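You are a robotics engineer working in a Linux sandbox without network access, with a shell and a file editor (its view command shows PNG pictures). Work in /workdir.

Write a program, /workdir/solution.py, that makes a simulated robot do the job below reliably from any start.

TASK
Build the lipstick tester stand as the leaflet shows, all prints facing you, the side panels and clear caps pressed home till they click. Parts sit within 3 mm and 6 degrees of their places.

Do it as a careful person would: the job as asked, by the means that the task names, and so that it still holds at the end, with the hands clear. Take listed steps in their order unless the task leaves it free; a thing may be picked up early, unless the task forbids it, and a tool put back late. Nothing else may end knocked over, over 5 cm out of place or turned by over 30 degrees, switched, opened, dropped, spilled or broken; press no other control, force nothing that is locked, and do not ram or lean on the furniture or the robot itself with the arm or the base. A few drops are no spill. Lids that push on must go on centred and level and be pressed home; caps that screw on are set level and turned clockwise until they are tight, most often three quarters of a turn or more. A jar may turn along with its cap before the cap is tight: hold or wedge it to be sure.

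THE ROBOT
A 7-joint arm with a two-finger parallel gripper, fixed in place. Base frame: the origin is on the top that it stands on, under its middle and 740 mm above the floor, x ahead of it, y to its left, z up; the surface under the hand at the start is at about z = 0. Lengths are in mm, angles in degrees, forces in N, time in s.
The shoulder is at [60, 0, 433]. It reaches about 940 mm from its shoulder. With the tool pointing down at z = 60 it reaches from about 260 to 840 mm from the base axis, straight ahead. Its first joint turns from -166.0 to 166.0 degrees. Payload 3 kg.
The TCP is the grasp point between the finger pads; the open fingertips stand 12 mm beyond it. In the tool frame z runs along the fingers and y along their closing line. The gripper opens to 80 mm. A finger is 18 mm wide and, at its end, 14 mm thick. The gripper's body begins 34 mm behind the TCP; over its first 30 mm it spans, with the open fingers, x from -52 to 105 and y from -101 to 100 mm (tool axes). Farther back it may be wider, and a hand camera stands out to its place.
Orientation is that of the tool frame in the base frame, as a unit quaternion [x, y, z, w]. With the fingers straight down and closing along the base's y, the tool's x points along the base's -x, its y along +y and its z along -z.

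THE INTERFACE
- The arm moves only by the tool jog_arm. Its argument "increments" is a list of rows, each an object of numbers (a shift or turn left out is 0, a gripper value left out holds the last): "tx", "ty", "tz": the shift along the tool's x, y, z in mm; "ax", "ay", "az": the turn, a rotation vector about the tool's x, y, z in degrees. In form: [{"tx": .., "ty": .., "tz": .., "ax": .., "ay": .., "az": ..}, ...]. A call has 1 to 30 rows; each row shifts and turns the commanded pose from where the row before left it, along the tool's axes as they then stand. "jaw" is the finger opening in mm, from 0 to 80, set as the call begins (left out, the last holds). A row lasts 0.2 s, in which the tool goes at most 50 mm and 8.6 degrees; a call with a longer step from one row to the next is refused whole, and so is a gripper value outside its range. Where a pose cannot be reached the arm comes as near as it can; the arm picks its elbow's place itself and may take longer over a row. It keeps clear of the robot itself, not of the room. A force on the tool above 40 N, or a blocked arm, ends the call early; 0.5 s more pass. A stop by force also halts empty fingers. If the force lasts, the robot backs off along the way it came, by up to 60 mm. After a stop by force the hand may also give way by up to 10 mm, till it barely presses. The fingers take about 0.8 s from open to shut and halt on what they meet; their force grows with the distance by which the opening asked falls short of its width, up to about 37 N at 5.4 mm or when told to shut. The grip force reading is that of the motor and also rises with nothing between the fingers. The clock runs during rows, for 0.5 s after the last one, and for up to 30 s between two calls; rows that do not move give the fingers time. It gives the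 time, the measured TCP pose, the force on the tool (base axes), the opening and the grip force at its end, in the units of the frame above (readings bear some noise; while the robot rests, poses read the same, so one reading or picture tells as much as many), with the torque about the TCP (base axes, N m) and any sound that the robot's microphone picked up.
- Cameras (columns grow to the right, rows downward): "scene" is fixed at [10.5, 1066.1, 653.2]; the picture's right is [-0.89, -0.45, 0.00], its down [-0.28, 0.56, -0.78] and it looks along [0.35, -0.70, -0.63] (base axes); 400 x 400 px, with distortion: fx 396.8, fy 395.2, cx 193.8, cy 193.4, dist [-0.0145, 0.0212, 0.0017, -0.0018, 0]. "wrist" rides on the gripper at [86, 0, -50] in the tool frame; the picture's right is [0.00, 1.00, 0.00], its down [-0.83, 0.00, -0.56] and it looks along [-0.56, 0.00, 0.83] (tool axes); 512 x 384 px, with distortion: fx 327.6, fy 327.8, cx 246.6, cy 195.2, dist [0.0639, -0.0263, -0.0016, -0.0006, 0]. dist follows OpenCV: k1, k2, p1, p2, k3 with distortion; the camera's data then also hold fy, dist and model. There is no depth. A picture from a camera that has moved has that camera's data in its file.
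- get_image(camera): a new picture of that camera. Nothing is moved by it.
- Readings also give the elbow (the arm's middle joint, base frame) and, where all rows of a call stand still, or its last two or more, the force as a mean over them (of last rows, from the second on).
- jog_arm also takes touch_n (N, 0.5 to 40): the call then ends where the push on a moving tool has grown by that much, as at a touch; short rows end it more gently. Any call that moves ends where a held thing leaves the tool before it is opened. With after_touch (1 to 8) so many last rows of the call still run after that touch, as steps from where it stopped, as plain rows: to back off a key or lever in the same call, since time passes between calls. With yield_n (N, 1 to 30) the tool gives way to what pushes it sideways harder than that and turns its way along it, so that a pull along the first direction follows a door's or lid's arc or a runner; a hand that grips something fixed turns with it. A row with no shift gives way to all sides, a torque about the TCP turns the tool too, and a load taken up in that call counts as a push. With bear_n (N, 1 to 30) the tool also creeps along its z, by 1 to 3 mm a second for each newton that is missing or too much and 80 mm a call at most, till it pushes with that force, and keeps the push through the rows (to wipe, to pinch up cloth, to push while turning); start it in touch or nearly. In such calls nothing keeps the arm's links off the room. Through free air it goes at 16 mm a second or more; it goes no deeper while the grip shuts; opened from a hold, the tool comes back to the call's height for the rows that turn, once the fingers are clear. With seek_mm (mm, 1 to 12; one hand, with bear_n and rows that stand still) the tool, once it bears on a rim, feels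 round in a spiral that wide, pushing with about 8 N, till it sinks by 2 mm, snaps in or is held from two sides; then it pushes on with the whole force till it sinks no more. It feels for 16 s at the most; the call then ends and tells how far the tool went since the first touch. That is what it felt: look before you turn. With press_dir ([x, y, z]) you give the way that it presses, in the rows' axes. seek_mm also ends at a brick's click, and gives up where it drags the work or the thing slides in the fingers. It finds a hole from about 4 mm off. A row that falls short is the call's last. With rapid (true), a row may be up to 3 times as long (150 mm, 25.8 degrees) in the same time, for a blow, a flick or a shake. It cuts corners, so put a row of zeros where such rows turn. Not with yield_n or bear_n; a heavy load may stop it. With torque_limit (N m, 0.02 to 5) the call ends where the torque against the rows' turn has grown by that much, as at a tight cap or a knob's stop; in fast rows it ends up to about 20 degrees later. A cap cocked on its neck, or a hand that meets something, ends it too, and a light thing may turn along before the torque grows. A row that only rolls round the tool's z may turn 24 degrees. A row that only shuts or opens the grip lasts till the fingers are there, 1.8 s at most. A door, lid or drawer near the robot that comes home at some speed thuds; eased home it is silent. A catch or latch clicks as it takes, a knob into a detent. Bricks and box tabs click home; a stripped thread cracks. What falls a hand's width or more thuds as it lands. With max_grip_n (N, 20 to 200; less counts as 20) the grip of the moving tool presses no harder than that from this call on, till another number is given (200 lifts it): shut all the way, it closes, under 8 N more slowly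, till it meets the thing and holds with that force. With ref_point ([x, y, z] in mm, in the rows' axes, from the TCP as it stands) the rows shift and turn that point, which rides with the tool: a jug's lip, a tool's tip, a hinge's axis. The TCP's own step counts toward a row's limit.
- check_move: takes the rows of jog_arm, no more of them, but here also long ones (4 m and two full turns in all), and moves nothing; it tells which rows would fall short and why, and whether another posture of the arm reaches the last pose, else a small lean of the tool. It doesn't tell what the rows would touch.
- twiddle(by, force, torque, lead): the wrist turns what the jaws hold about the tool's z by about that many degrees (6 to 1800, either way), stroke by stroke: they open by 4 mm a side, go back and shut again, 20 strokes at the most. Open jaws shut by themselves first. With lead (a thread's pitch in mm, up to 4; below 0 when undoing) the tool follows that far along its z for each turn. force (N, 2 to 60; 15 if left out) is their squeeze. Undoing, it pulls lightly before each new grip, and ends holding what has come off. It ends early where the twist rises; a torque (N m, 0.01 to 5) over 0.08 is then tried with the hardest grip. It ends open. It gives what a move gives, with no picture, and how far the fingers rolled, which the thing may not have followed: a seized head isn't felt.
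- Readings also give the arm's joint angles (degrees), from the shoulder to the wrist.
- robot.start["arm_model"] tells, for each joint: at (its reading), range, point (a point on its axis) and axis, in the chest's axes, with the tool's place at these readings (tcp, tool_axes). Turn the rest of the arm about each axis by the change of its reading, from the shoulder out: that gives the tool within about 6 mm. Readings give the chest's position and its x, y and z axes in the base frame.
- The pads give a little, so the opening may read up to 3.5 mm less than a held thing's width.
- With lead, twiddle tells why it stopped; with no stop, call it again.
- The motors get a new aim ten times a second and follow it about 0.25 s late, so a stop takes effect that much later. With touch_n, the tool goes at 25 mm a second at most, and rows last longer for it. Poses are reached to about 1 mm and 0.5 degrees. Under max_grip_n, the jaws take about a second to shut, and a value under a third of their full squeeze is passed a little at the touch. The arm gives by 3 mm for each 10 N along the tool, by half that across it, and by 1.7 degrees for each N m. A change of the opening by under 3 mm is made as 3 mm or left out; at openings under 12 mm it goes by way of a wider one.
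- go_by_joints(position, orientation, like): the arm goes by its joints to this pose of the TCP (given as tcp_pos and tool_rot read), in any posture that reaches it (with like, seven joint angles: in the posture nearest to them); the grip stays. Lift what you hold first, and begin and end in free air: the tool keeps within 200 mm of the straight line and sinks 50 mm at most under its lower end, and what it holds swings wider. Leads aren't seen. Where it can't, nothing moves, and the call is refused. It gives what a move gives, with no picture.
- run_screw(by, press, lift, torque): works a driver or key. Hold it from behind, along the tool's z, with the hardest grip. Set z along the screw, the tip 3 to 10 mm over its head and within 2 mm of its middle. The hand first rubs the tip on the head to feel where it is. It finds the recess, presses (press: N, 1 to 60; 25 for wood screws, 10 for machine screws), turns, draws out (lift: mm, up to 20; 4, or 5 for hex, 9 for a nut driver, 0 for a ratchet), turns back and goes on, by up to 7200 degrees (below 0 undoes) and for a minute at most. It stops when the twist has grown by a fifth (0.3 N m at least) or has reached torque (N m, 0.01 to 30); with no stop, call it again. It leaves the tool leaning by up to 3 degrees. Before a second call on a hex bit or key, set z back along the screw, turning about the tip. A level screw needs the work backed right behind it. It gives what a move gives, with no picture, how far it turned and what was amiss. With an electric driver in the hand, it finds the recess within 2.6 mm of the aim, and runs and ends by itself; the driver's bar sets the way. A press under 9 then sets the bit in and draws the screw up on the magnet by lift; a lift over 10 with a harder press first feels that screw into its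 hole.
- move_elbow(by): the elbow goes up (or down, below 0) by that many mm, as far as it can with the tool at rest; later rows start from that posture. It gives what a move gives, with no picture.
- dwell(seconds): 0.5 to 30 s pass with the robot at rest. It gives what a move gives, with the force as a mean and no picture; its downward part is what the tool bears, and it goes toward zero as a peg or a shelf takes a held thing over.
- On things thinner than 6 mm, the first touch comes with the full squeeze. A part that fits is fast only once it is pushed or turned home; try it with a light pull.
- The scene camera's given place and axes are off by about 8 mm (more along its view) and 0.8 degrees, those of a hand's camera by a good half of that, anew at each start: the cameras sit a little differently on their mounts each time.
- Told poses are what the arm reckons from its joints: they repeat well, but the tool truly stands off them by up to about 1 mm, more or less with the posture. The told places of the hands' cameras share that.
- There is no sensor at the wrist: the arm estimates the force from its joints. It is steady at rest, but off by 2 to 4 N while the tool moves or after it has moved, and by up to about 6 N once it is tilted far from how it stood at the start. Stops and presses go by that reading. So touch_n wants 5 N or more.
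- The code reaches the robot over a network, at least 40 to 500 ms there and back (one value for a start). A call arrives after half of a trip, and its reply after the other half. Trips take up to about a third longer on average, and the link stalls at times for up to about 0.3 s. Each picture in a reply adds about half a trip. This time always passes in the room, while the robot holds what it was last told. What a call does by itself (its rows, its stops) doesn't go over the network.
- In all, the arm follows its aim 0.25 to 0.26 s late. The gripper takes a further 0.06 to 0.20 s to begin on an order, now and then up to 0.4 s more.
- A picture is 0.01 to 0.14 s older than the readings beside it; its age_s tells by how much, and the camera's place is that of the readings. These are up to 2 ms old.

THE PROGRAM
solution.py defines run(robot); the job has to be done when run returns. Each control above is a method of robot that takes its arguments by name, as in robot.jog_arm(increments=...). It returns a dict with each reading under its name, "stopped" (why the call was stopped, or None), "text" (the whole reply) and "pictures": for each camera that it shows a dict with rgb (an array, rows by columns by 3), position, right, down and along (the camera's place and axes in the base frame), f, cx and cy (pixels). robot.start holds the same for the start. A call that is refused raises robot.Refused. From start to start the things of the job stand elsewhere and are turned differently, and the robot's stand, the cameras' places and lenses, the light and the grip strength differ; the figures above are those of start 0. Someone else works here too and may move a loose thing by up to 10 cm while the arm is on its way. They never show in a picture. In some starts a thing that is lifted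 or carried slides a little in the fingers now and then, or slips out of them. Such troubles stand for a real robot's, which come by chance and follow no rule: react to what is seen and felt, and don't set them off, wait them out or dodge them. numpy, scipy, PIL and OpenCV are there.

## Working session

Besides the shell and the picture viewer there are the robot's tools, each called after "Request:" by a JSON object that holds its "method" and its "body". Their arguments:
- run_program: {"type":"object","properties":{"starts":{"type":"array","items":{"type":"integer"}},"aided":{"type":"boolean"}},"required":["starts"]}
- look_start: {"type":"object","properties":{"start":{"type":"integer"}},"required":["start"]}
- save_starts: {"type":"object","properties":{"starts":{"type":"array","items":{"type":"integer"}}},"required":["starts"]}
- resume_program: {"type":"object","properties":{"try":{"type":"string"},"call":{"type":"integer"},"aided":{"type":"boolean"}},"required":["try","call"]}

Start 0 reads:
time: 0.0
tcp_pos: [424.2, 235.3, 339.4]
tool_rot: [-0.001, 1.0, 0.0, 0.0]
ft_force: [0.0, 0.0, 0.0]
torque: [0.0, 0.0, 0.0]
width: 80.1
finger_force: 0.1
joint angles: [30.9, -11.9, 1.9, 146.8, 0.6, 45.0, 32.3]
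elbow: [72.1, 9.9, 759.0]
chest position: [0.2, -0.2, 433.1]
chest axes: [[1.0, 0.0004, 0.0], [-0.0004, 1.0, 0.0], [0.0, 0.0, 1.0]]
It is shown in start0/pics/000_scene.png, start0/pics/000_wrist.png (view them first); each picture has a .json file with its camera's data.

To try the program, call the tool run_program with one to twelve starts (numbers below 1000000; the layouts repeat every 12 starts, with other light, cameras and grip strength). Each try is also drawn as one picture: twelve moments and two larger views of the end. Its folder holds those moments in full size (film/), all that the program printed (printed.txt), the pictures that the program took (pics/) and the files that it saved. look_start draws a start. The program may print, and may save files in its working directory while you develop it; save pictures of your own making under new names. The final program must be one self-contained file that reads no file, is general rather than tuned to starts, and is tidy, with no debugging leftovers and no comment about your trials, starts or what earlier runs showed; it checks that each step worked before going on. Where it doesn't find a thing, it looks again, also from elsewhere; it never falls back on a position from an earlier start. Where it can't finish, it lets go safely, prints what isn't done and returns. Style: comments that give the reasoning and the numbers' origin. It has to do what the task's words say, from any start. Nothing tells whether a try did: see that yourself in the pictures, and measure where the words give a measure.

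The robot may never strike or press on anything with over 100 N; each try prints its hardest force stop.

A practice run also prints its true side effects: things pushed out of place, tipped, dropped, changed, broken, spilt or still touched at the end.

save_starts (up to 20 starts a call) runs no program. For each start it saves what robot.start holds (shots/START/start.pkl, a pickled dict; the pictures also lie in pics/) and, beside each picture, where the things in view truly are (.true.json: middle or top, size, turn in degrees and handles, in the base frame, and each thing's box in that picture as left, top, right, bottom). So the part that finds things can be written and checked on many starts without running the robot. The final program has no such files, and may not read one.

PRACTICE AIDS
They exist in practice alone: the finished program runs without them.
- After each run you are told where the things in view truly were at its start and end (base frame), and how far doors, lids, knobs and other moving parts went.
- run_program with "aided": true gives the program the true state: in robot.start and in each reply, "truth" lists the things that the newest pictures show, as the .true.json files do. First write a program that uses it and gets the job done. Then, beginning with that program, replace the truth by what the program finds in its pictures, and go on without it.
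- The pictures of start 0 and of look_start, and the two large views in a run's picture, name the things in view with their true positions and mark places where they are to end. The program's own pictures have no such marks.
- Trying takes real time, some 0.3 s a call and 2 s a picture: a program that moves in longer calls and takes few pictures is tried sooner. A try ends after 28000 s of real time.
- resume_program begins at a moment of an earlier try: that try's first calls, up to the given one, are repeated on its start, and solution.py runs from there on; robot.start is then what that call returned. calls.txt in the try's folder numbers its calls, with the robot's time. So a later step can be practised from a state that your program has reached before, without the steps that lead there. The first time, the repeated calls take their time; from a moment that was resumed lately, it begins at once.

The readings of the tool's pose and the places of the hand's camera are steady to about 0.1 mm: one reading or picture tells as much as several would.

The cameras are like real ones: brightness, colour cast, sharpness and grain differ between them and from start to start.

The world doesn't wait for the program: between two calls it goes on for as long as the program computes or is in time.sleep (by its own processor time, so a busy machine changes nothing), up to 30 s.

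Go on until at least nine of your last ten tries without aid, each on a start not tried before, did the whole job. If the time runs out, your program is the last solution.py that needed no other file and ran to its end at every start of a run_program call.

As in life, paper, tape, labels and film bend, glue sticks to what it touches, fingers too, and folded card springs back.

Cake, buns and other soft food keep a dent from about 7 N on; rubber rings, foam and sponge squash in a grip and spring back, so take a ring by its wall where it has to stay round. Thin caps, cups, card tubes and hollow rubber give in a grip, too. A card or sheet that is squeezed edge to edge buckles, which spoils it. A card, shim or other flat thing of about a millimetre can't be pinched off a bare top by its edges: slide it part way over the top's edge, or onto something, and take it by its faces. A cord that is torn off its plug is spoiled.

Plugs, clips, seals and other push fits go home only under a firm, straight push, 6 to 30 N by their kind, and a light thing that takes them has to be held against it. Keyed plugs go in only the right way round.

```bash
cd /workdir; ls -laR . | head -50; cat start0/pics/*.json; nproc; free -g; python3 -c "import cv2, scipy, numpy; print(cv2.__version__, scipy.__version__, numpy.__version__)"
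```

```text
.:
total 16
drwxr-xr-x  4 agent agent 4096 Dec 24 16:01 .
drwxr-xr-x 22 root  root  4096 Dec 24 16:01 ..
drwxr-xr-x  2 agent agent 4096 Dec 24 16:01 pics
drwxr-xr-x  3 agent agent 4096 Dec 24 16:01 start0

./pics:
total 8
drwxr-xr-x 2 agent agent 4096 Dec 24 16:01 .
drwxr-xr-x 4 agent agent 4096 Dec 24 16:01 ..

./start0:
total 12
drwxr-xr-x 3 agent agent 4096 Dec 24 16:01 .
drwxr-xr-x 4 agent agent 4096 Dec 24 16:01 ..
drwxr-xr-x 2 agent agent 4096 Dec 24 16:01 pics

./start0/pics:
total 552
drwxr-xr-x 2 agent agent   4096 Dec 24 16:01 .
drwxr-xr-x 3 agent agent   4096 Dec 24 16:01 ..
-rw-r--r-- 1 agent agent    274 Jan  1  1970 000_scene.json
-rw-r--r-- 1 agent agent 256138 Jan  1  1970 000_scene.png
-rw-r--r-- 1 agent agent    273 Jan  1  1970 000_wrist.json
-rw-r--r-- 1 agent agent 287395 Jan  1  1970 000_wrist.png
{"position": [10.5, 1066.1, 653.2], "right": [-0.8946, -0.4469, 0.0], "down": [-0.281, 0.5626, -0.7775], "along": [0.3475, -0.6956, -0.6288], "f": 396.8, "cx": 193.8, "cy": 193.4, "fy": 395.2, "dist": [-0.0145, 0.0212, 0.0017, -0.0018, 0], "model": "radial", "age_s": 0.095}{"position": [338.2, 235.2, 390.1], "right": [-0.0016, 1.0, -0.0009], "down": [0.8268, 0.0018, 0.5626], "along": [0.5626, 0.0001, -0.8268], "f": 327.6, "cx": 246.6, "cy": 195.2, "fy": 327.8, "dist": [0.0639, -0.0263, -0.0016, -0.0006, 0], "model": "radial", "age_s": 0.046}2
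               total        used        free      shared  buff/cache   available
Mem:               3           0           3           0           0           3
Swap:              0           0           0
4.12.0 1.16.1 2.3.5
```

View /workdir/start0/pics/000_scene.png

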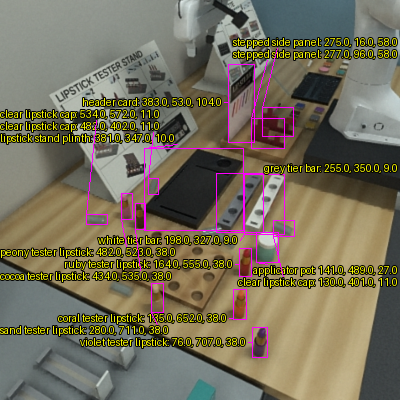

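View /workdir/start0/pics/000_wrist.png

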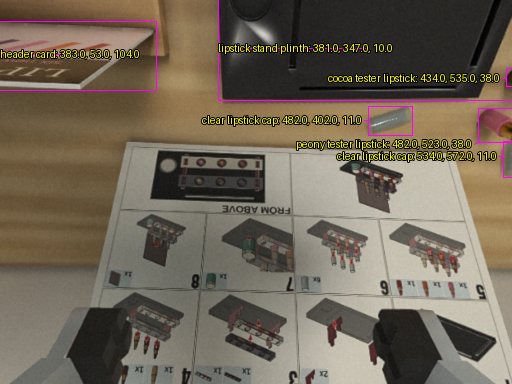

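Request:
{"method": "save_starts", "body": {"starts": [0,1,2,3,4,5,6,7,8,9,10,11]}}

```text
shots/0: start.pkl, pics/000_scene.true.json, pics/000_wrist.true.json
shots/1: start.pkl, pics/000_scene.true.json, pics/000_wrist.true.json
shots/2: start.pkl, pics/000_scene.true.json, pics/000_wrist.true.json
shots/3: start.pkl, pics/000_scene.true.json, pics/000_wrist.true.json
shots/4: start.pkl, pics/000_scene.true.json, pics/000_wrist.true.json
shots/5: start.pkl, pics/000_scene.true.json, pics/000_wrist.true.json
shots/6: start.pkl, pics/000_scene.true.json, pics/000_wrist.true.json
shots/7: start.pkl, pics/000_scene.true.json, pics/000_wrist.true.json
shots/8: start.pkl, pics/000_scene.true.json, pics/000_wrist.true.json
shots/9: start.pkl, pics/000_scene.true.json, pics/000_wrist.true.json
shots/10: start.pkl, pics/000_scene.true.json, pics/000_wrist.true.json
shots/11: start.pkl, pics/000_scene.true.json, pics/000_wrist.true.json
```

Request:
{"method": "look_start", "body": {"start": 1}}

```text
time: 0.0
tcp_pos: [447.6, 337.7, 330.9]
tool_rot: [0.001, 1.0, -0.001, 0.0]
ft_force: [0.0, 0.0, 0.0]
torque: [0.0, 0.0, 0.0]
width: 80.0
finger_force: 0.0
joint angles: [40.4, 2.0, 0.7, 132.2, -0.1, 45.9, 41.2]
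elbow: [130.0, 61.0, 746.0]
chest position: [0.0, -0.0, 432.9]
chest axes: [[1.0, -0.0002, 0.0], [0.0002, 1.0, 0.0], [0.0, 0.0, 1.0]]
pictures: runs/002_start1/pics/000_scene.png, runs/002_start1/pics/000_wrist.png
```

```bash
cd /workdir; python3 -c "
import pickle,json
d=pickle.load(open('shots/0/start.pkl','rb'))
for k,v in d.items():
    if k=='pictures':
        for c,p in v.items(): print(c,{a:(b if a!='rgb' else b.shape) for a,b in p.items()})
    else: print(k,repr(v))
"; cat shots/0/pics/000_scene.true.json; echo; cat shots/0/pics/000_wrist.true.json; ls -R shots/0
```

```text
stopped None
text 'time: 0.0\ntcp_pos: [424.2, 235.3, 339.4]\ntool_rot: [-0.001, 1.0, 0.0, 0.0]\nft_force: [0.0, 0.0, 0.0]\ntorque: [0.0, 0.0, 0.0]\nwidth: 80.1\nfinger_force: 0.1\njoint angles: [30.9, -11.9, 1.9, 146.8, 0.6, 45.0, 32.3]\nelbow: [72.1, 9.9, 759.0]\nchest position: [0.2, -0.2, 433.1]\nchest axes: [[1.0, 0.0004, 0.0], [-0.0004, 1.0, 0.0], [0.0, 0.0, 1.0]]'
time 0.0
tcp_pos [424.2, 235.3, 339.4]
tool_rot [-0.001, 1.0, 0.0, 0.0]
ft_force [0.0, 0.0, 0.0]
torque [0.0, 0.0, 0.0]
width 80.1
finger_force 0.1
joint angles [30.9, -11.9, 1.9, 146.8, 0.6, 45.0, 32.3]
elbow [72.1, 9.9, 759.0]
chest position [0.2, -0.2, 433.1]
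chest axes [[1.0, 0.0004, 0.0], [-0.0004, 1.0, 0.0], [0.0, 0.0, 1.0]]
scene {'position': array([  10.5, 1066.1,  653.2]), 'right': array([-0.8946, -0.4469,  0.    ]), 'down': array([-0.281 ,  0.5626, -0.7775]), 'along': array([ 0.3475, -0.6956, -0.6288]), 'f': 396.8, 'cx': 193.8, 'cy': 193.4, 'fy': 395.2, 'dist': array([-0.0145,  0.0212,  0.0017, -0.0018,  0.    ]), 'model': 'radial', 'age_s': 0.095, 'rgb': (400, 400, 3)}
wrist {'position': array([338.2, 235.2, 390.1]), 'right': array([-1.6e-03,  1.0e+00, -9.0e-04]), 'down': array([0.8268, 0.0018, 0.5626]), 'along': array([ 5.626e-01,  1.000e-04, -8.268e-01]), 'f': 327.6, 'cx': 246.6, 'cy': 195.2, 'fy': 327.8, 'dist': array([ 0.0639, -0.0263, -0.0016, -0.0006,  0.    ]), 'model': 'radial', 'age_s': 0.046, 'rgb': (384, 512, 3)}
arm_model {'at': [30.89, -11.87, 1.94, 146.82, 0.58, 45.05, 32.32], 'range': [[-164.0, 164.0], [-99.0, 99.0], [-164.0, 164.0], [6.0, 174.0], [-164.0, 164.0], [-33.0, 179.0], [-209.0, 119.0]], 'point': [[60.0, 0.0, 0.0], [60.0, 0.0, 0.0], [4.2, -33.4, 309.3], [72.0, 10.4, 326.2], [350.3, 187.9, 113.3], [350.3, 187.9, 113.3], [424.6, 235.1, 6.4]], 'axis': [[0.0, 0.0, 1.0], [-0.5133, 0.8582, 0.0], [-0.1766, -0.1056, 0.9786], [-0.5415, 0.8407, -0.007], [0.5976, 0.3791, -0.7065], [-0.5355, 0.8446, 0.0002], [-0.0001, 0.0003, -1.0]], 'slides': [False, False, False, False, False, False, False], 'tcp': [424.6, 235.1, -93.6], 'tool_axes': [[-1.0, -0.0009, 0.0001], [-0.0009, 1.0, 0.0003], [-0.0001, 0.0003, -1.0]]}
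{"time_s": 0.0, "things": [{"name": "lipstick stand plinth", "centre": [381.0, 347.0, 10.0], "size": [287.0, 144.0, 20.0], "yaw": -90.0, "tilt": 0, "foot_top_z": [0.0, 20.0], "box": [144, 148, 243, 230]}, {"name": "white tier bar", "centre": [198.0, 327.0, 9.0], "size": [216.0, 34.0, 18.0], "yaw": -88.0, "tilt": 0, "foot_top_z": [0.0, 18.0], "box": [244, 174, 284, 234]}, {"name": "ruby tester lipstick", "centre": [164.0, 555.0, 38.0], "size": [21.0, 21.0, 75.0], "yaw": 131.0, "tilt": 0, "foot_top_z": [0.0, 75.0], "box": [239, 248, 251, 276]}, {"name": "coral tester lipstick", "centre": [135.0, 652.0, 38.0], "size": [21.0, 21.0, 75.0], "yaw": 151.0, "tilt": 0, "foot_top_z": [0.0, 75.0], "box": [233, 289, 246, 319]}, {"name": "peony tester lipstick", "centre": [482.0, 523.0, 38.0], "size": [21.0, 21.0, 75.0], "yaw": -24.0, "tilt": 0, "foot_top_z": [0.0, 75.0], "box": [121, 193, 132, 219]}, {"name": "grey tier bar", "centre": [255.0, 350.0, 9.0], "size": [216.0, 34.0, 18.0], "yaw": -90.0, "tilt": 0, "foot_top_z": [0.0, 18.0], "box": [216, 173, 263, 232]}, {"name": "violet tester lipstick", "centre": [76.0, 707.0, 38.0], "size": [21.0, 21.0, 75.0], "yaw": 88.0, "tilt": 0, "foot_top_z": [0.0, 75.0], "box": [252, 327, 267, 357]}, {"name": "cocoa tester lipstick", "centre": [434.0, 535.0, 38.0], "size": [21.0, 21.0, 75.0], "yaw": 35.0, "tilt": 0, "foot_top_z": [0.0, 75.0], "box": [135, 203, 145, 229]}, {"name": "sand tester lipstick", "centre": [280.0, 711.0, 38.0], "size": [21.0, 21.0, 75.0], "yaw": -133.0, "tilt": 0, "foot_top_z": [0.0, 75.0], "box": [151, 283, 163, 312]}, {"name": "header card", "centre": [383.0, 53.0, 104.0], "size": [170.0, 3.0, 200.0], "yaw": -91.0, "tilt": 1, "foot_top_z": [4.0, 204.0], "box": [228, 64, 254, 142]}, {"name": "applicator pot", "centre": [141.0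, 489.0, 27.0], "size": [41.0, 41.0, 54.0], "yaw": 25.0, "tilt": 0, "foot_top_z": [0.0, 55.0], "box": [256, 232, 278, 262]}, {"name": "stepped side panel", "centre": [277.0, 96.0, 58.0], "size": [6.0, 100.0, 84.0], "yaw": -91.0, "tilt": 0, "foot_top_z": [16.0, 100.0], "box": [251, 118, 284, 148]}, {"name": "stepped side panel", "centre": [275.0, 16.0, 58.0], "size": [6.0, 100.0, 84.0], "yaw": -91.0, "tilt": 0, "foot_top_z": [16.0, 100.0], "box": [262, 107, 293, 136]}, {"name": "clear lipstick cap", "centre": [130.0, 401.0, 11.0], "size": [21.0, 21.0, 44.0], "yaw": 172.0, "tilt": 90, "foot_top_z": [0.0, 21.0], "box": [273, 220, 294, 236]}, {"name": "clear lipstick cap", "centre": [482.0, 402.0, 11.0], "size": [21.0, 21.0, 44.0], "yaw": -71.0, "tilt": 90, "foot_top_z": [0.0, 21.0], "box": [148, 178, 158, 194]}, {"name": "clear lipstick cap", "centre": [534.0, 572.0, 11.0], "size": [21.0, 21.0, 44.0], "yaw": -161.0, "tilt": 90, "foot_top_z": [0.0, 21.0], "box": [86, 214, 107, 224]}]}
{"time_s": 0.0, "things": [{"name": "lipstick stand plinth", "centre": [381.0, 347.0, 10.0], "size": [287.0, 144.0, 20.0], "yaw": -90.0, "tilt": 0, "foot_top_z": [0.0, 20.0], "box": [218, -7, 515, 100]}, {"name": "white tier bar", "centre": [198.0, 327.0, 9.0], "size": [216.0, 34.0, 18.0], "yaw": -88.0, "tilt": 0, "foot_top_z": [0.0, 18.0]}, {"name": "ruby tester lipstick", "centre": [164.0, 555.0, 38.0], "size": [21.0, 21.0, 75.0], "yaw": 131.0, "tilt": 0, "foot_top_z": [0.0, 75.0]}, {"name": "coral tester lipstick", "centre": [135.0, 652.0, 38.0], "size": [21.0, 21.0, 75.0], "yaw": 151.0, "tilt": 0, "foot_top_z": [0.0, 75.0]}, {"name": "peony tester lipstick", "centre": [482.0, 523.0, 38.0], "size": [21.0, 21.0, 75.0], "yaw": -24.0, "tilt": 0, "foot_top_z": [0.0, 75.0], "box": [478, 108, 514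, 142]}, {"name": "grey tier bar", "centre": [255.0, 350.0, 9.0], "size": [216.0, 34.0, 18.0], "yaw": -90.0, "tilt": 0, "foot_top_z": [0.0, 18.0]}, {"name": "violet tester lipstick", "centre": [76.0, 707.0, 38.0], "size": [21.0, 21.0, 75.0], "yaw": 88.0, "tilt": 0, "foot_top_z": [0.0, 75.0]}, {"name": "cocoa tester lipstick", "centre": [434.0, 535.0, 38.0], "size": [21.0, 21.0, 75.0], "yaw": 35.0, "tilt": 0, "foot_top_z": [0.0, 75.0], "box": [506, 68, 514, 86]}, {"name": "sand tester lipstick", "centre": [280.0, 711.0, 38.0], "size": [21.0, 21.0, 75.0], "yaw": -133.0, "tilt": 0, "foot_top_z": [0.0, 75.0]}, {"name": "header card", "centre": [383.0, 53.0, 104.0], "size": [170.0, 3.0, 200.0], "yaw": -91.0, "tilt": 1, "foot_top_z": [4.0, 204.0], "box": [-23, 21, 156, 90]}, {"name": "applicator pot", "centre": [141.0, 489.0, 27.0], "size": [41.0, 41.0, 54.0], "yaw": 25.0, "tilt": 0, "foot_top_z": [0.0, 55.0]}, {"name": "stepped side panel", "centre": [277.0, 96.0, 58.0], "size": [6.0, 100.0, 84.0], "yaw": -91.0, "tilt": 0, "foot_top_z": [16.0, 100.0]}, {"name": "stepped side panel", "centre": [275.0, 16.0, 58.0], "size": [6.0, 100.0, 84.0], "yaw": -91.0, "tilt": 0, "foot_top_z": [16.0, 100.0]}, {"name": "clear lipstick cap", "centre": [130.0, 401.0, 11.0], "size": [21.0, 21.0, 44.0], "yaw": 172.0, "tilt": 90, "foot_top_z": [0.0, 21.0]}, {"name": "clear lipstick cap", "centre": [482.0, 402.0, 11.0], "size": [21.0, 21.0, 44.0], "yaw": -71.0, "tilt": 90, "foot_top_z": [0.0, 21.0], "box": [368, 106, 412, 135]}, {"name": "clear lipstick cap", "centre": [534.0, 572.0, 11.0], "size": [21.0, 21.0, 44.0], "yaw": -161.0, "tilt": 90, "foot_top_z": [0.0, 21.0], "box": [503, 141, 513, 177]}]}shots/0:
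pics
start.pkl

shots/0/pics:
000_scene.json
000_scene.png
000_scene.true.json
000_wrist.json
000_wrist.png
000_wrist.true.json
```

```bash
cd /workdir; mkdir -p v; python3 -c "
import cv2,numpy as np
for j in range(2):
    ims=[cv2.resize(cv2.imread(f'shots/{i}/pics/000_scene.png'),None,fx=1.6,fy=1.6,interpolation=cv2.INTER_CUBIC) for i in range(6*j,6*j+6)]
    cv2.imwrite(f'v/scenes{j}.png',np.vstack([np.hstack(ims[:3]),np.hstack(ims[3:])]))
ims=[cv2.imread(f'shots/{i}/pics/000_wrist.png') for i in range(12)]
cv2.imwrite('v/wrists.png',np.vstack([np.hstack(ims[i:i+4]) for i in (0,4,8)]))
"
```

```text
(no output)
```

View /workdir/v/scenes0.png

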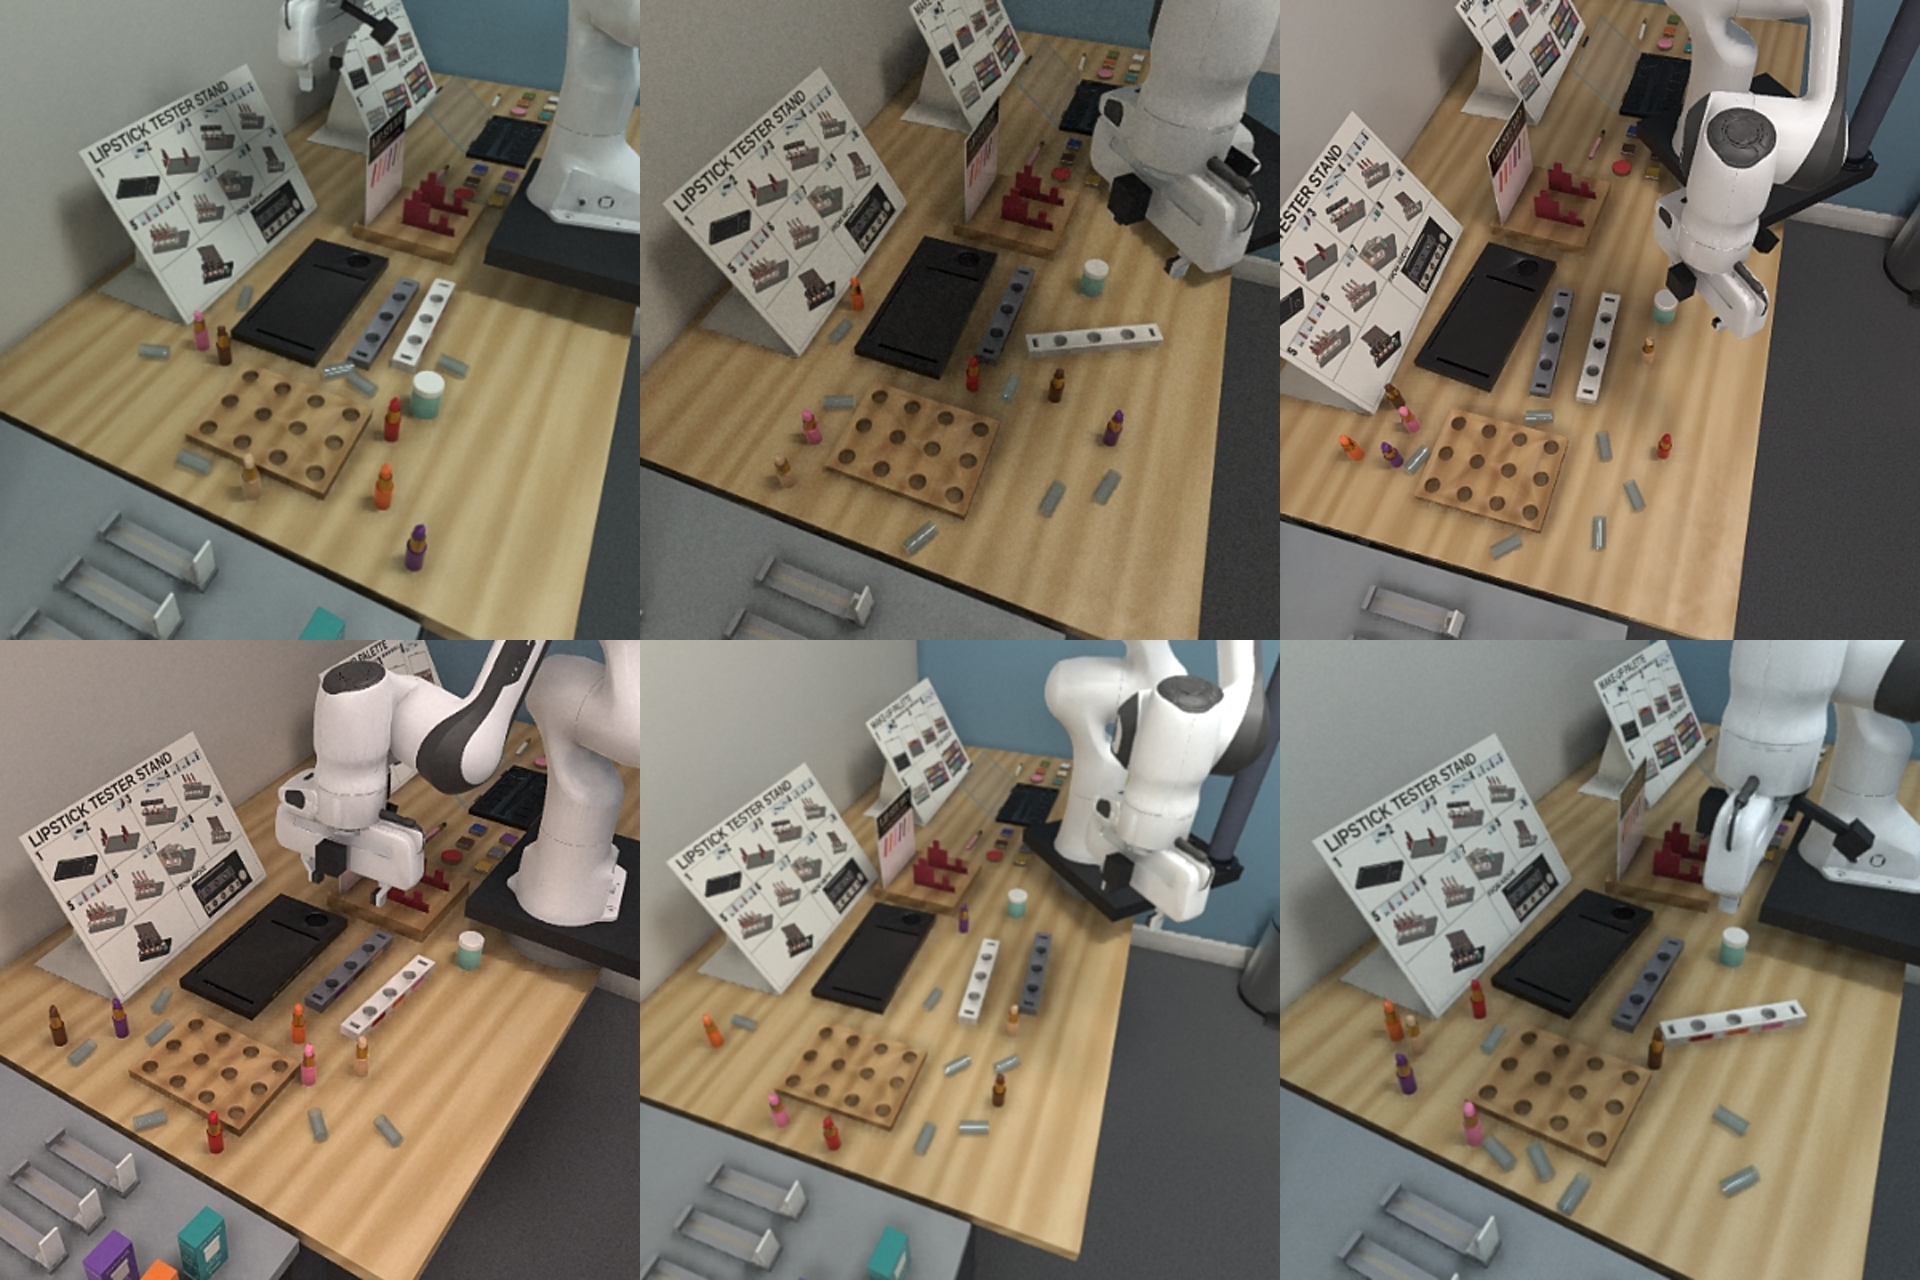

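View /workdir/v/scenes1.png

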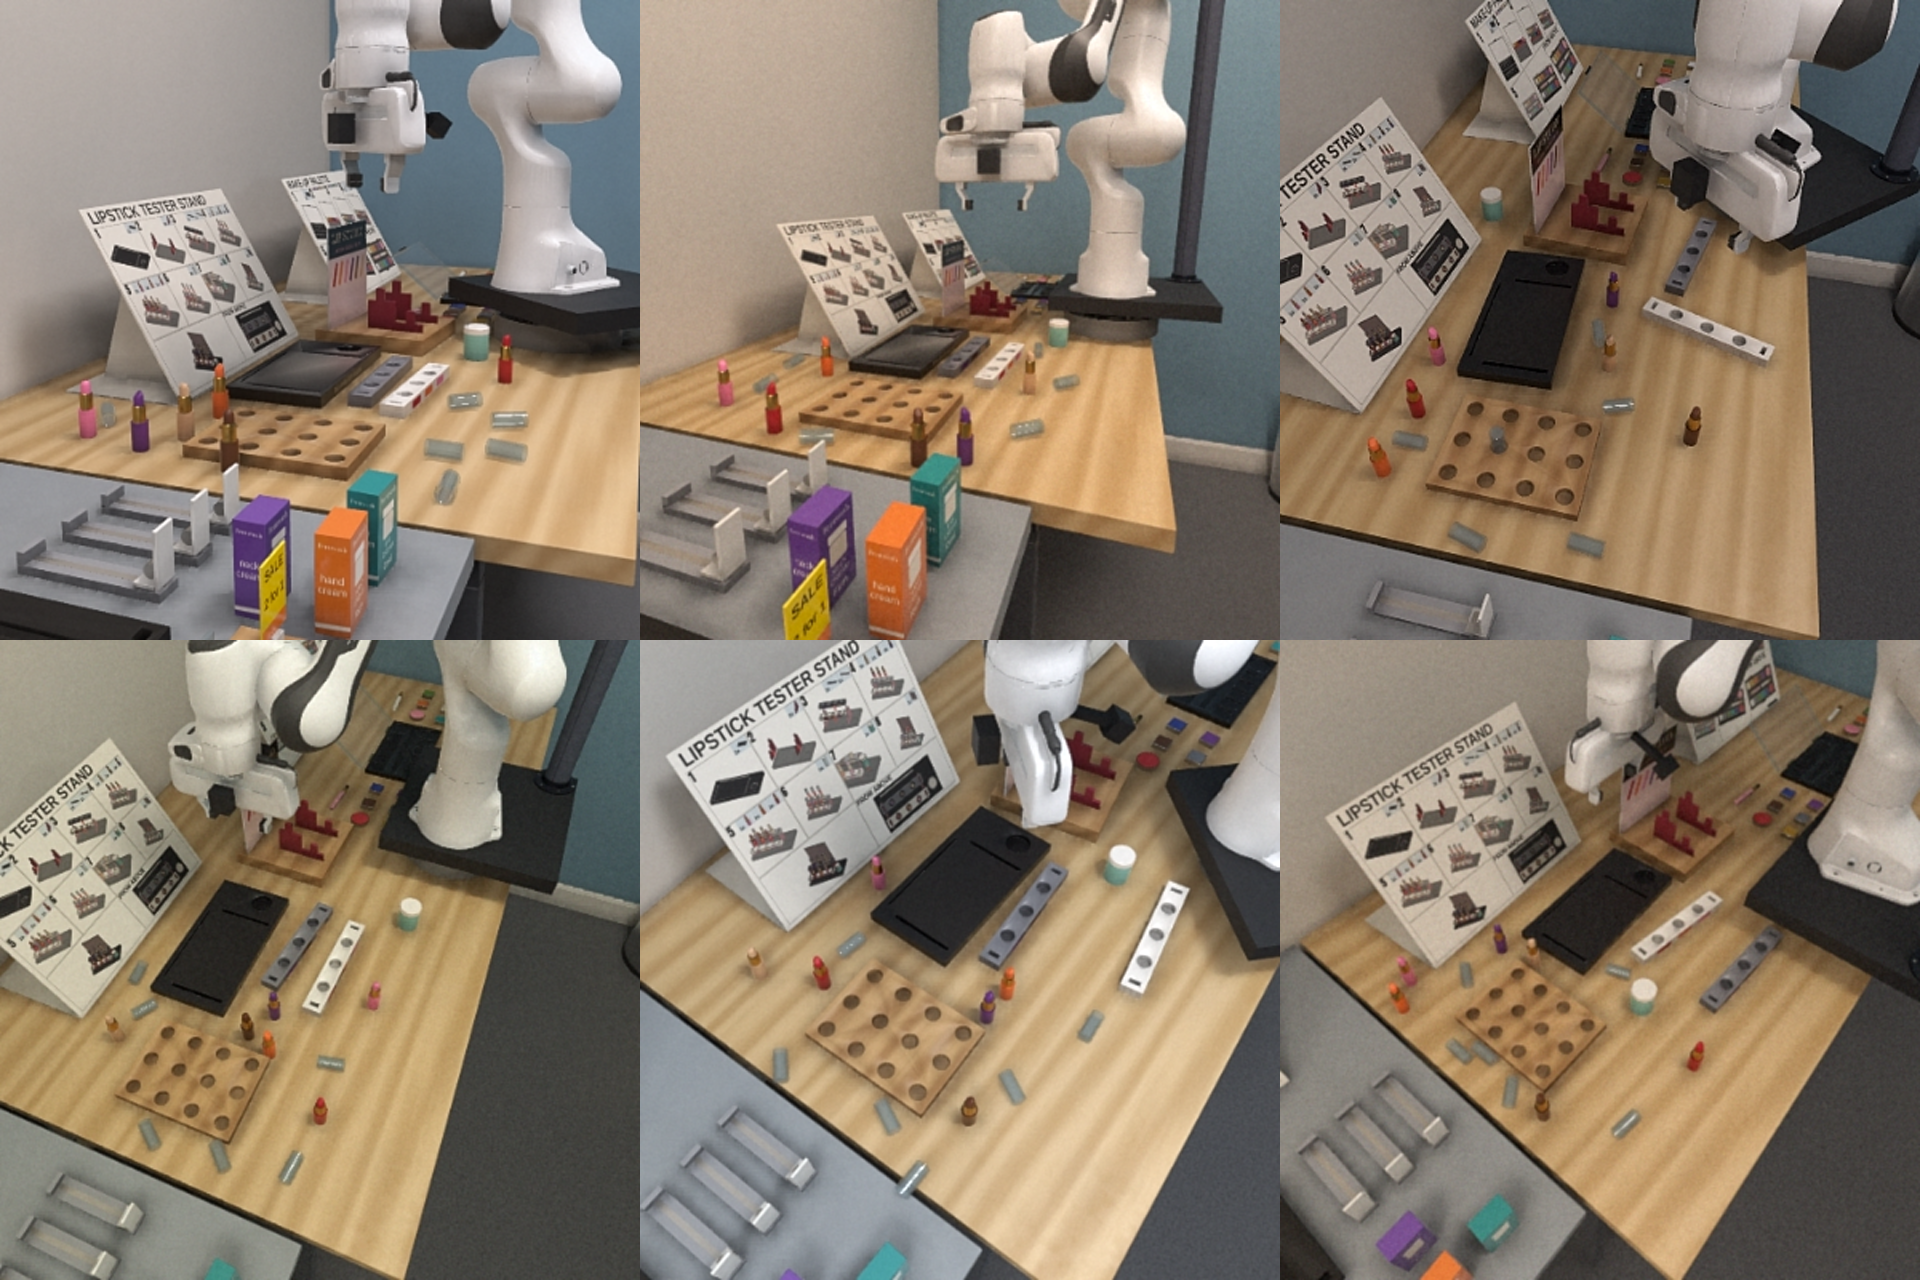

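View /workdir/v/wrists.png

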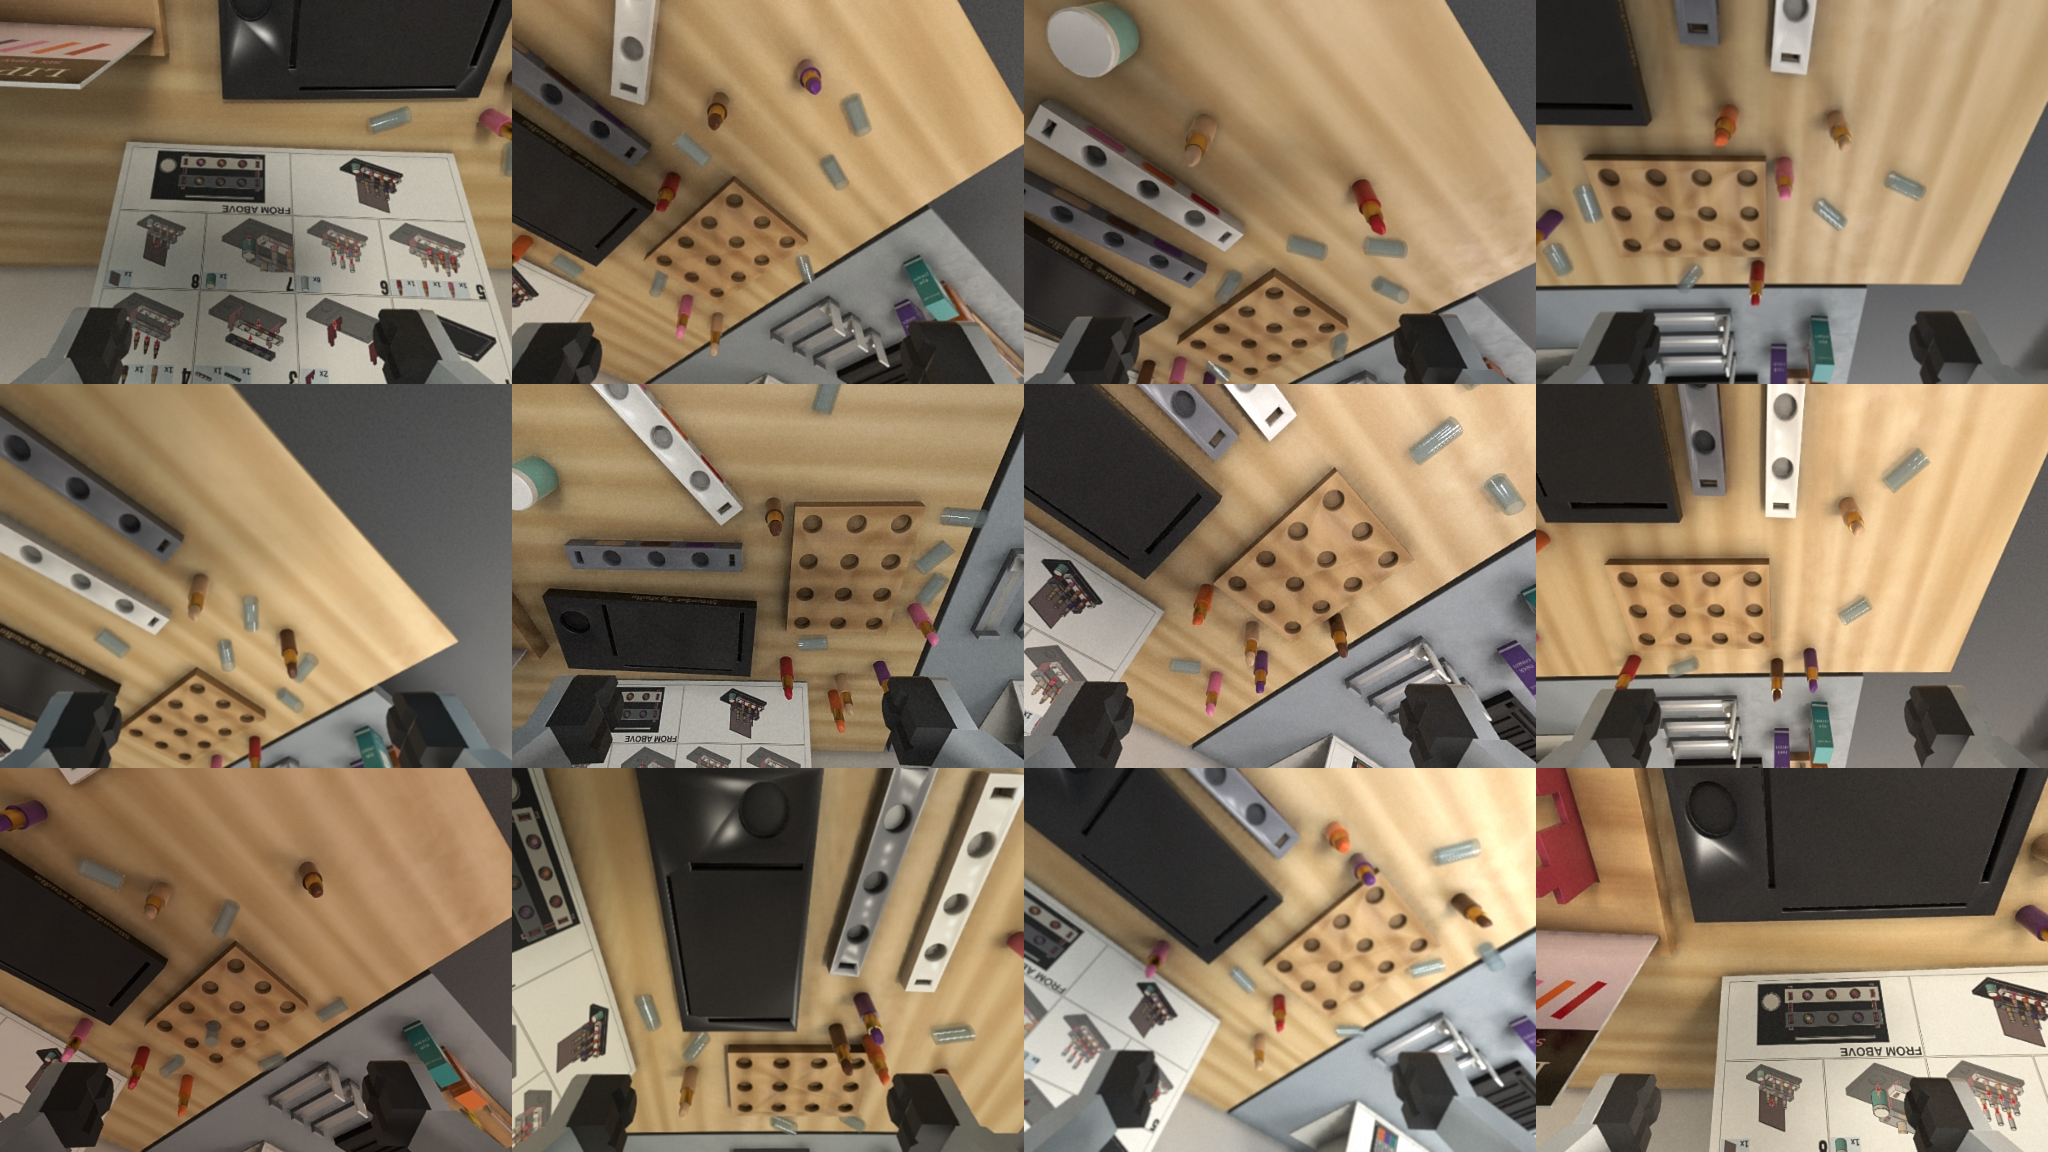

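```bash
cd /workdir; cat > tab.py <<'E'
import pickle,json,numpy as np,sys
for i in map(int,sys.argv[1:]):
    d=pickle.load(open(f'shots/{i}/start.pkl','rb'))
    T={}
    for c in('scene','wrist'):
        for t in json.load(open(f'shots/{i}/pics/000_{c}.true.json'))['things']:
            T[(t['name'],tuple(t['centre']))]=t
    pl=[t for t in T.values() if 'plinth' in t['name']][0]
    a=np.radians(pl['yaw']);R=np.array([[np.cos(a),-np.sin(a)],[np.sin(a),np.cos(a)]]);c=np.array(pl['centre'][:2])
    print('==',i,'tcp',d['tcp_pos'],'plinth',pl['centre'],pl['yaw'],'robot in plinth',(R.T@-c).round(),'cam',(R.T@(d['pictures']['scene']['position'][:2]-c)).round(),d['pictures']['scene']['position'][2])
    print('; '.join(f"{t['name'].split()[0]}{'' if 'cap' not in t['name'] else 'cap'} {(R.T@(np.array(t['centre'][:2])-c)).round().astype(int).tolist()} z{t['centre'][2]:.0f} y{(t['yaw']-pl['yaw']+180)%360-180:.0f} t{t['tilt']} r{np.hypot(*t['centre'][:2]):.0f}" for t in sorted(T.values(),key=lambda t:t['name'].split()[-1]) if t is not pl))
E
python3 tab.py 0 1 2 3 4 5 6 7 8 9 10 11
```

```text
== 0 tcp [424.2, 235.3, 339.4] plinth [381.0, 347.0, 10.0] -90.0 robot in plinth [ 347. -381.] cam [-719. -370.] 653.2
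white [20, -183] z9 y2 t0 r382; grey [-3, -126] z9 y0 t0 r433; clearcap [-54, -251] z11 y-98 t90 r422; clearcap [-55, 101] z11 y19 t90 r628; clearcap [-225, 153] z11 y-71 t90 r783; header [294, 2] z104 y-1 t1 r387; ruby [-208, -217] z38 y-139 t0 r579; coral [-305, -246] z38 y-119 t0 r666; peony [-176, 101] z38 y66 t0 r711; violet [-360, -305] z38 y178 t0 r711; cocoa [-188, 53] z38 y125 t0 r689; sand [-364, -101] z38 y-43 t0 r764; stepped [251, -104] z58 y-1 t0 r293; stepped [331, -106] z58 y-1 t0 r275; applicator [-142, -240] z27 y115 t0 r509
== 1 tcp [447.6, 337.7, 330.9] plinth [585.0, 46.0, 10.0] -135.0 robot in plinth [ 446. -381.] cam [-641. -279.] 755.9
white [11, -274] z9 y117 t0 r448; grey [21, -127] z9 y0 t0 r495; clearcap [-125, -177] z11 y178 t90 r607; clearcap [-230, -343] z11 y-17 t90 r677; clearcap [-271, -279] z11 y-12 t90 r724; header [276, 6] z104 y-1 t1 r423; ruby [-135, -122] z38 y-146 t0 r636; coral [-48, 115] z38 y126 t0 r700; peony [-298, 57] z38 y42 t0 r864; violet [-153, -334] z38 y-9 t0 r601; cocoa [-111, -243] z38 y100 t0 r574; sand [-368, 57] z38 y66 t0 r924; stepped [233, -99] z58 y-1 t0 r353; stepped [313, -101] z58 y-1 t0 r310; applicator [134, -247] z27 y-126 t0 r340
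== 2 tcp [370.3, 372.0, 241.6] plinth [597.0, 91.0, 10.0] -141.0 robot in plinth [ 521. -305.] cam [-499. -391.] 911.9
white [5, -212] z9 y9 t0 r525; grey [-14, -132] z9 y11 t0 r563; clearcap [-222, -355] z11 y-137 t90 r745; clearcap [-156, -169] z11 y-66 t90 r691; clearcap [-291, -324] z11 y19 t90 r812; header [271, 70] z104 y4 t1 r451; ruby [-139, -375] z38 y148 t0 r664; coral [-316, 76] z38 y-18 t0 r919; peony [-242, 17] z38 y11 t0 r829; violet [-303, 11] z38 y-85 t0 r883; cocoa [-215, 61] z38 y172 t0 r823; sand [14, -299] z38 y86 t0 r507; stepped [237, -39] z58 y4 t0 r389; stepped [317, -34] z58 y4 t0 r339; applicator [112, -297] z27 y160 t0 r409
== 3 tcp [450.1, -181.8, 289.0] plinth [349.0, -391.0, 10.0] -180.0 robot in plinth [ 349. -391.] cam [-905. -672.] 931.5
white [18, -226] z9 y-5 t0 r370; grey [41, -139] z9 y-2 t0 r398; clearcap [-383, -77] z11 y145 t90 r797; clearcap [-192, 69] z11 y-164 t90 r710; clearcap [-264, -272] z11 y-134 t90 r624; header [271, -27] z104 y-1 t1 r372; ruby [-364, -176] z38 y-91 t0 r745; coral [-136, -154] z38 y-31 t0 r540; peony [-197, -213] z38 y-90 t0 r574; violet [-273, 77] z38 y48 t0 r778; cocoa [-337, 143] z38 y-93 t0 r869; sand [-141, -268] z38 y-9 t0 r505; stepped [230, -133] z58 y-1 t0 r284; stepped [310, -134] z58 y-1 t0 r260; applicator [172, -291] z27 y-160 t0 r203
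== 4 tcp [298.2, 383.1, 283.0] plinth [578.0, 38.0, 10.0] -134.0 robot in plinth [ 429. -389.] cam [-709. -395.] 736.9
white [-5, -215] z9 y-176 t0 r468; grey [50, -312] z9 y-176 t0 r387; clearcap [-308, -292] z11 y108 t90 r744; clearcap [-346, -230] z11 y-3 t90 r791; clearcap [-84, -148] z11 y-9 t90 r567; header [271, 66] z104 y-3 t1 r482; ruby [-394, -106] z38 y179 t0 r871; coral [-290, 173] z38 y-18 t0 r913; peony [-385, -14] z38 y64 t0 r896; violet [133, -137] z38 y171 t0 r389; cocoa [-249, -315] z38 y52 t0 r682; sand [-108, -302] z38 y135 t0 r544; stepped [225, -39] z58 y-3 t0 r406; stepped [305, -43] z58 y-3 t0 r368; applicator [225, -230] z27 y133 t0 r259
== 5 tcp [138.8, 491.3, 322.4] plinth [409.0, 342.0, 10.0] -94.0 robot in plinth [ 370. -384.] cam [-673. -410.] 675.2
white [-32, -285] z9 y-47 t0 r414; grey [-12, -141] z9 y3 t0 r453; clearcap [-235, -1] z11 y-171 t90 r716; clearcap [-376, -221] z11 y179 t90 r763; clearcap [-361, -166] z11 y147 t90 r763; header [270, 42] z104 y11 t1 r438; ruby [-200, 50] z38 y67 t0 r716; coral [-294, 126] z38 y38 t0 r837; peony [-372, -76] z38 y-78 t0 r803; violet [-355, 46] z38 y90 t0 r843; cocoa [-153, -216] z38 y26 t0 r549; sand [-298, 81] z38 y116 t0 r814; stepped [251, -71] z58 y11 t0 r335; stepped [330, -55] z58 y11 t0 r331; applicator [110, -230] z27 y148 t0 r302
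== 6 tcp [505.3, 240.0, 309.1] plinth [500.0, 33.0, 10.0] -135.0 robot in plinth [ 377. -330.] cam [-1183.  -462.] 371.2
white [-32, -176] z9 y-4 t0 r437; grey [-6, -118] z9 y179 t0 r438; clearcap [-126, -318] z11 y114 t90 r503; clearcap [-354, -289] z11 y3 t90 r732; clearcap [-231, -330] z11 y79 t90 r608; header [279, 31] z104 y-5 t1 r374; ruby [73, -284] z38 y132 t0 r308; coral [-213, 42] z38 y-126 t0 r697; peony [-332, 164] z38 y144 t0 r864; violet [-351, 78] z38 y-127 t0 r834; cocoa [-371, -50] z38 y98 t0 r799; sand [-301, 45] z38 y90 t0 r774; stepped [229, -72] z58 y-5 t0 r297; stepped [309, -78] z58 y-5 t0 r261; applicator [191, -219] z27 y138 t0 r217
== 7 tcp [412.0, -185.1, 307.4] plinth [334.0, -370.0, 10.0] -180.0 robot in plinth [ 334. -370.] cam [-887. -411.] 325.8
white [-29, -190] z9 y-3 t0 r405; grey [-4, -112] z9 y-1 t0 r425; clearcap [72, -241] z11 y10 t90 r292; clearcap [-391, -33] z11 y-67 t90 r799; clearcap [-280, -289] z11 y-48 t90 r619; header [291, 19] z104 y0 t1 r391; ruby [-382, 43] z38 y-135 t0 r827; coral [-171, 98] z38 y-1 t0 r689; peony [-331, 176] z38 y-19 t0 r860; violet [-372, -230] z38 y20 t0 r720; cocoa [-394, -179] z38 y-40 t0 r753; sand [-130, -262] z38 y10 t0 r476; stepped [251, -88] z58 y0 t0 r294; stepped [331, -88] z58 y0 t0 r282; applicator [153, -270] z27 y-58 t0 r207
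== 8 tcp [459.4, 319.6, 319.7] plinth [574.0, 61.0, 10.0] -132.0 robot in plinth [ 429. -386.] cam [-709. -216.] 740.4
white [13, -292] z9 y68 t0 r427; grey [204, -260] z9 y166 t0 r258; clearcap [-23, -122] z11 y15 t90 r524; clearcap [-260, -25] z27 y-3 t0 r779; clearcap [-161, -173] z11 y-74 t90 r627; header [273, 20] z104 y-7 t1 r435; ruby [-217, 108] z38 y-15 t0 r813; coral [-315, 119] z38 y-65 t0 r899; peony [-117, 111] z38 y-4 t0 r739; violet [57, -133] z38 y51 t0 r450; cocoa [-195, -278] z38 y-113 t0 r634; sand [-84, -148] z38 y169 t0 r565; stepped [220, -82] z58 y-7 t0 r369; stepped [300, -91] z58 y-7 t0 r322; applicator [264, 133] z27 y130 t0 r544
== 9 tcp [373.9, -308.9, 262.5] plinth [447.0, -331.0, 10.0] 180.0 robot in plinth [ 447. -331.] cam [-568. -413.] 867.1
white [29, -213] z9 y-2 t0 r434; grey [51, -132] z9 y-7 t0 r443; clearcap [-368, -67] z11 y55 t90 r857; clearcap [-120, 113] z11 y-173 t90 r720; clearcap [-182, 60] z11 y148 t90 r741; header [309, 59] z104 y-1 t1 r414; ruby [-246, -293] z38 y-100 t0 r694; coral [-175, -175] z38 y0 t0 r641; peony [-20, -303] z38 y117 t0 r468; violet [-104, -152] z38 y107 t0 r579; cocoa [-156, -127] z38 y155 t0 r637; sand [-242, 74] z38 y81 t0 r799; stepped [267, -47] z58 y-1 t0 r336; stepped [347, -49] z58 y-1 t0 r299; applicator [186, -306] z27 y1 t0 r262
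== 10 tcp [473.2, 108.3, 345.4] plinth [501.0, -29.0, 10.0] -137.0 robot in plinth [ 347. -363.] cam [-546. -379.] 857.5
white [93, -293] z9 y9 t0 r263; grey [7, -113] z9 y4 t0 r422; clearcap [-200, 60] z11 y-7 t90 r691; clearcap [-409, -229] z11 y-32 t90 r768; clearcap [-97, -293] z11 y-177 t90 r449; header [264, 68] z104 y11 t1 r439; ruby [-272, 50] z38 y-51 t0 r744; coral [-124, -169] z38 y-158 t0 r509; peony [-84, 106] z38 y83 t0 r637; violet [-171, -169] z38 y-133 t0 r553; cocoa [-304, -236] z38 y-130 t0 r663; sand [-316, 135] z38 y-138 t0 r829; stepped [246, -44] z58 y11 t0 r334; stepped [324, -29] z58 y11 t0 r335; applicator [166, -184] z27 y-13 t0 r254
== 11 tcp [390.1, 288.5, 254.5] plinth [371.0, 341.0, 10.0] -88.0 robot in plinth [ 328. -383.] cam [-563. -408.] 790.9
white [50, -143] z9 y-10 t0 r367; grey [42, -284] z9 y-5 t0 r302; clearcap [-356, -46] z10 y179 t90 r762; clearcap [-101, -118] z11 y-72 t90 r504; clearcap [-377, -121] z11 y34 t90 r752; header [264, 81] z104 y-4 t1 r468; ruby [-169, -311] z38 y-17 t0 r502; coral [-378, 122] z38 y-28 t0 r868; peony [-335, 155] z38 y80 t0 r853; violet [-186, 81] z38 y143 t0 r692; cocoa [-371, -179] z38 y16 t0 r728; sand [-175, 13] z38 y155 t0 r640; stepped [217, -24] z58 y-4 t0 r376; stepped [297, -28] z58 y-4 t0 r356; applicator [-129, -186] z27 y75 t0 r497
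```

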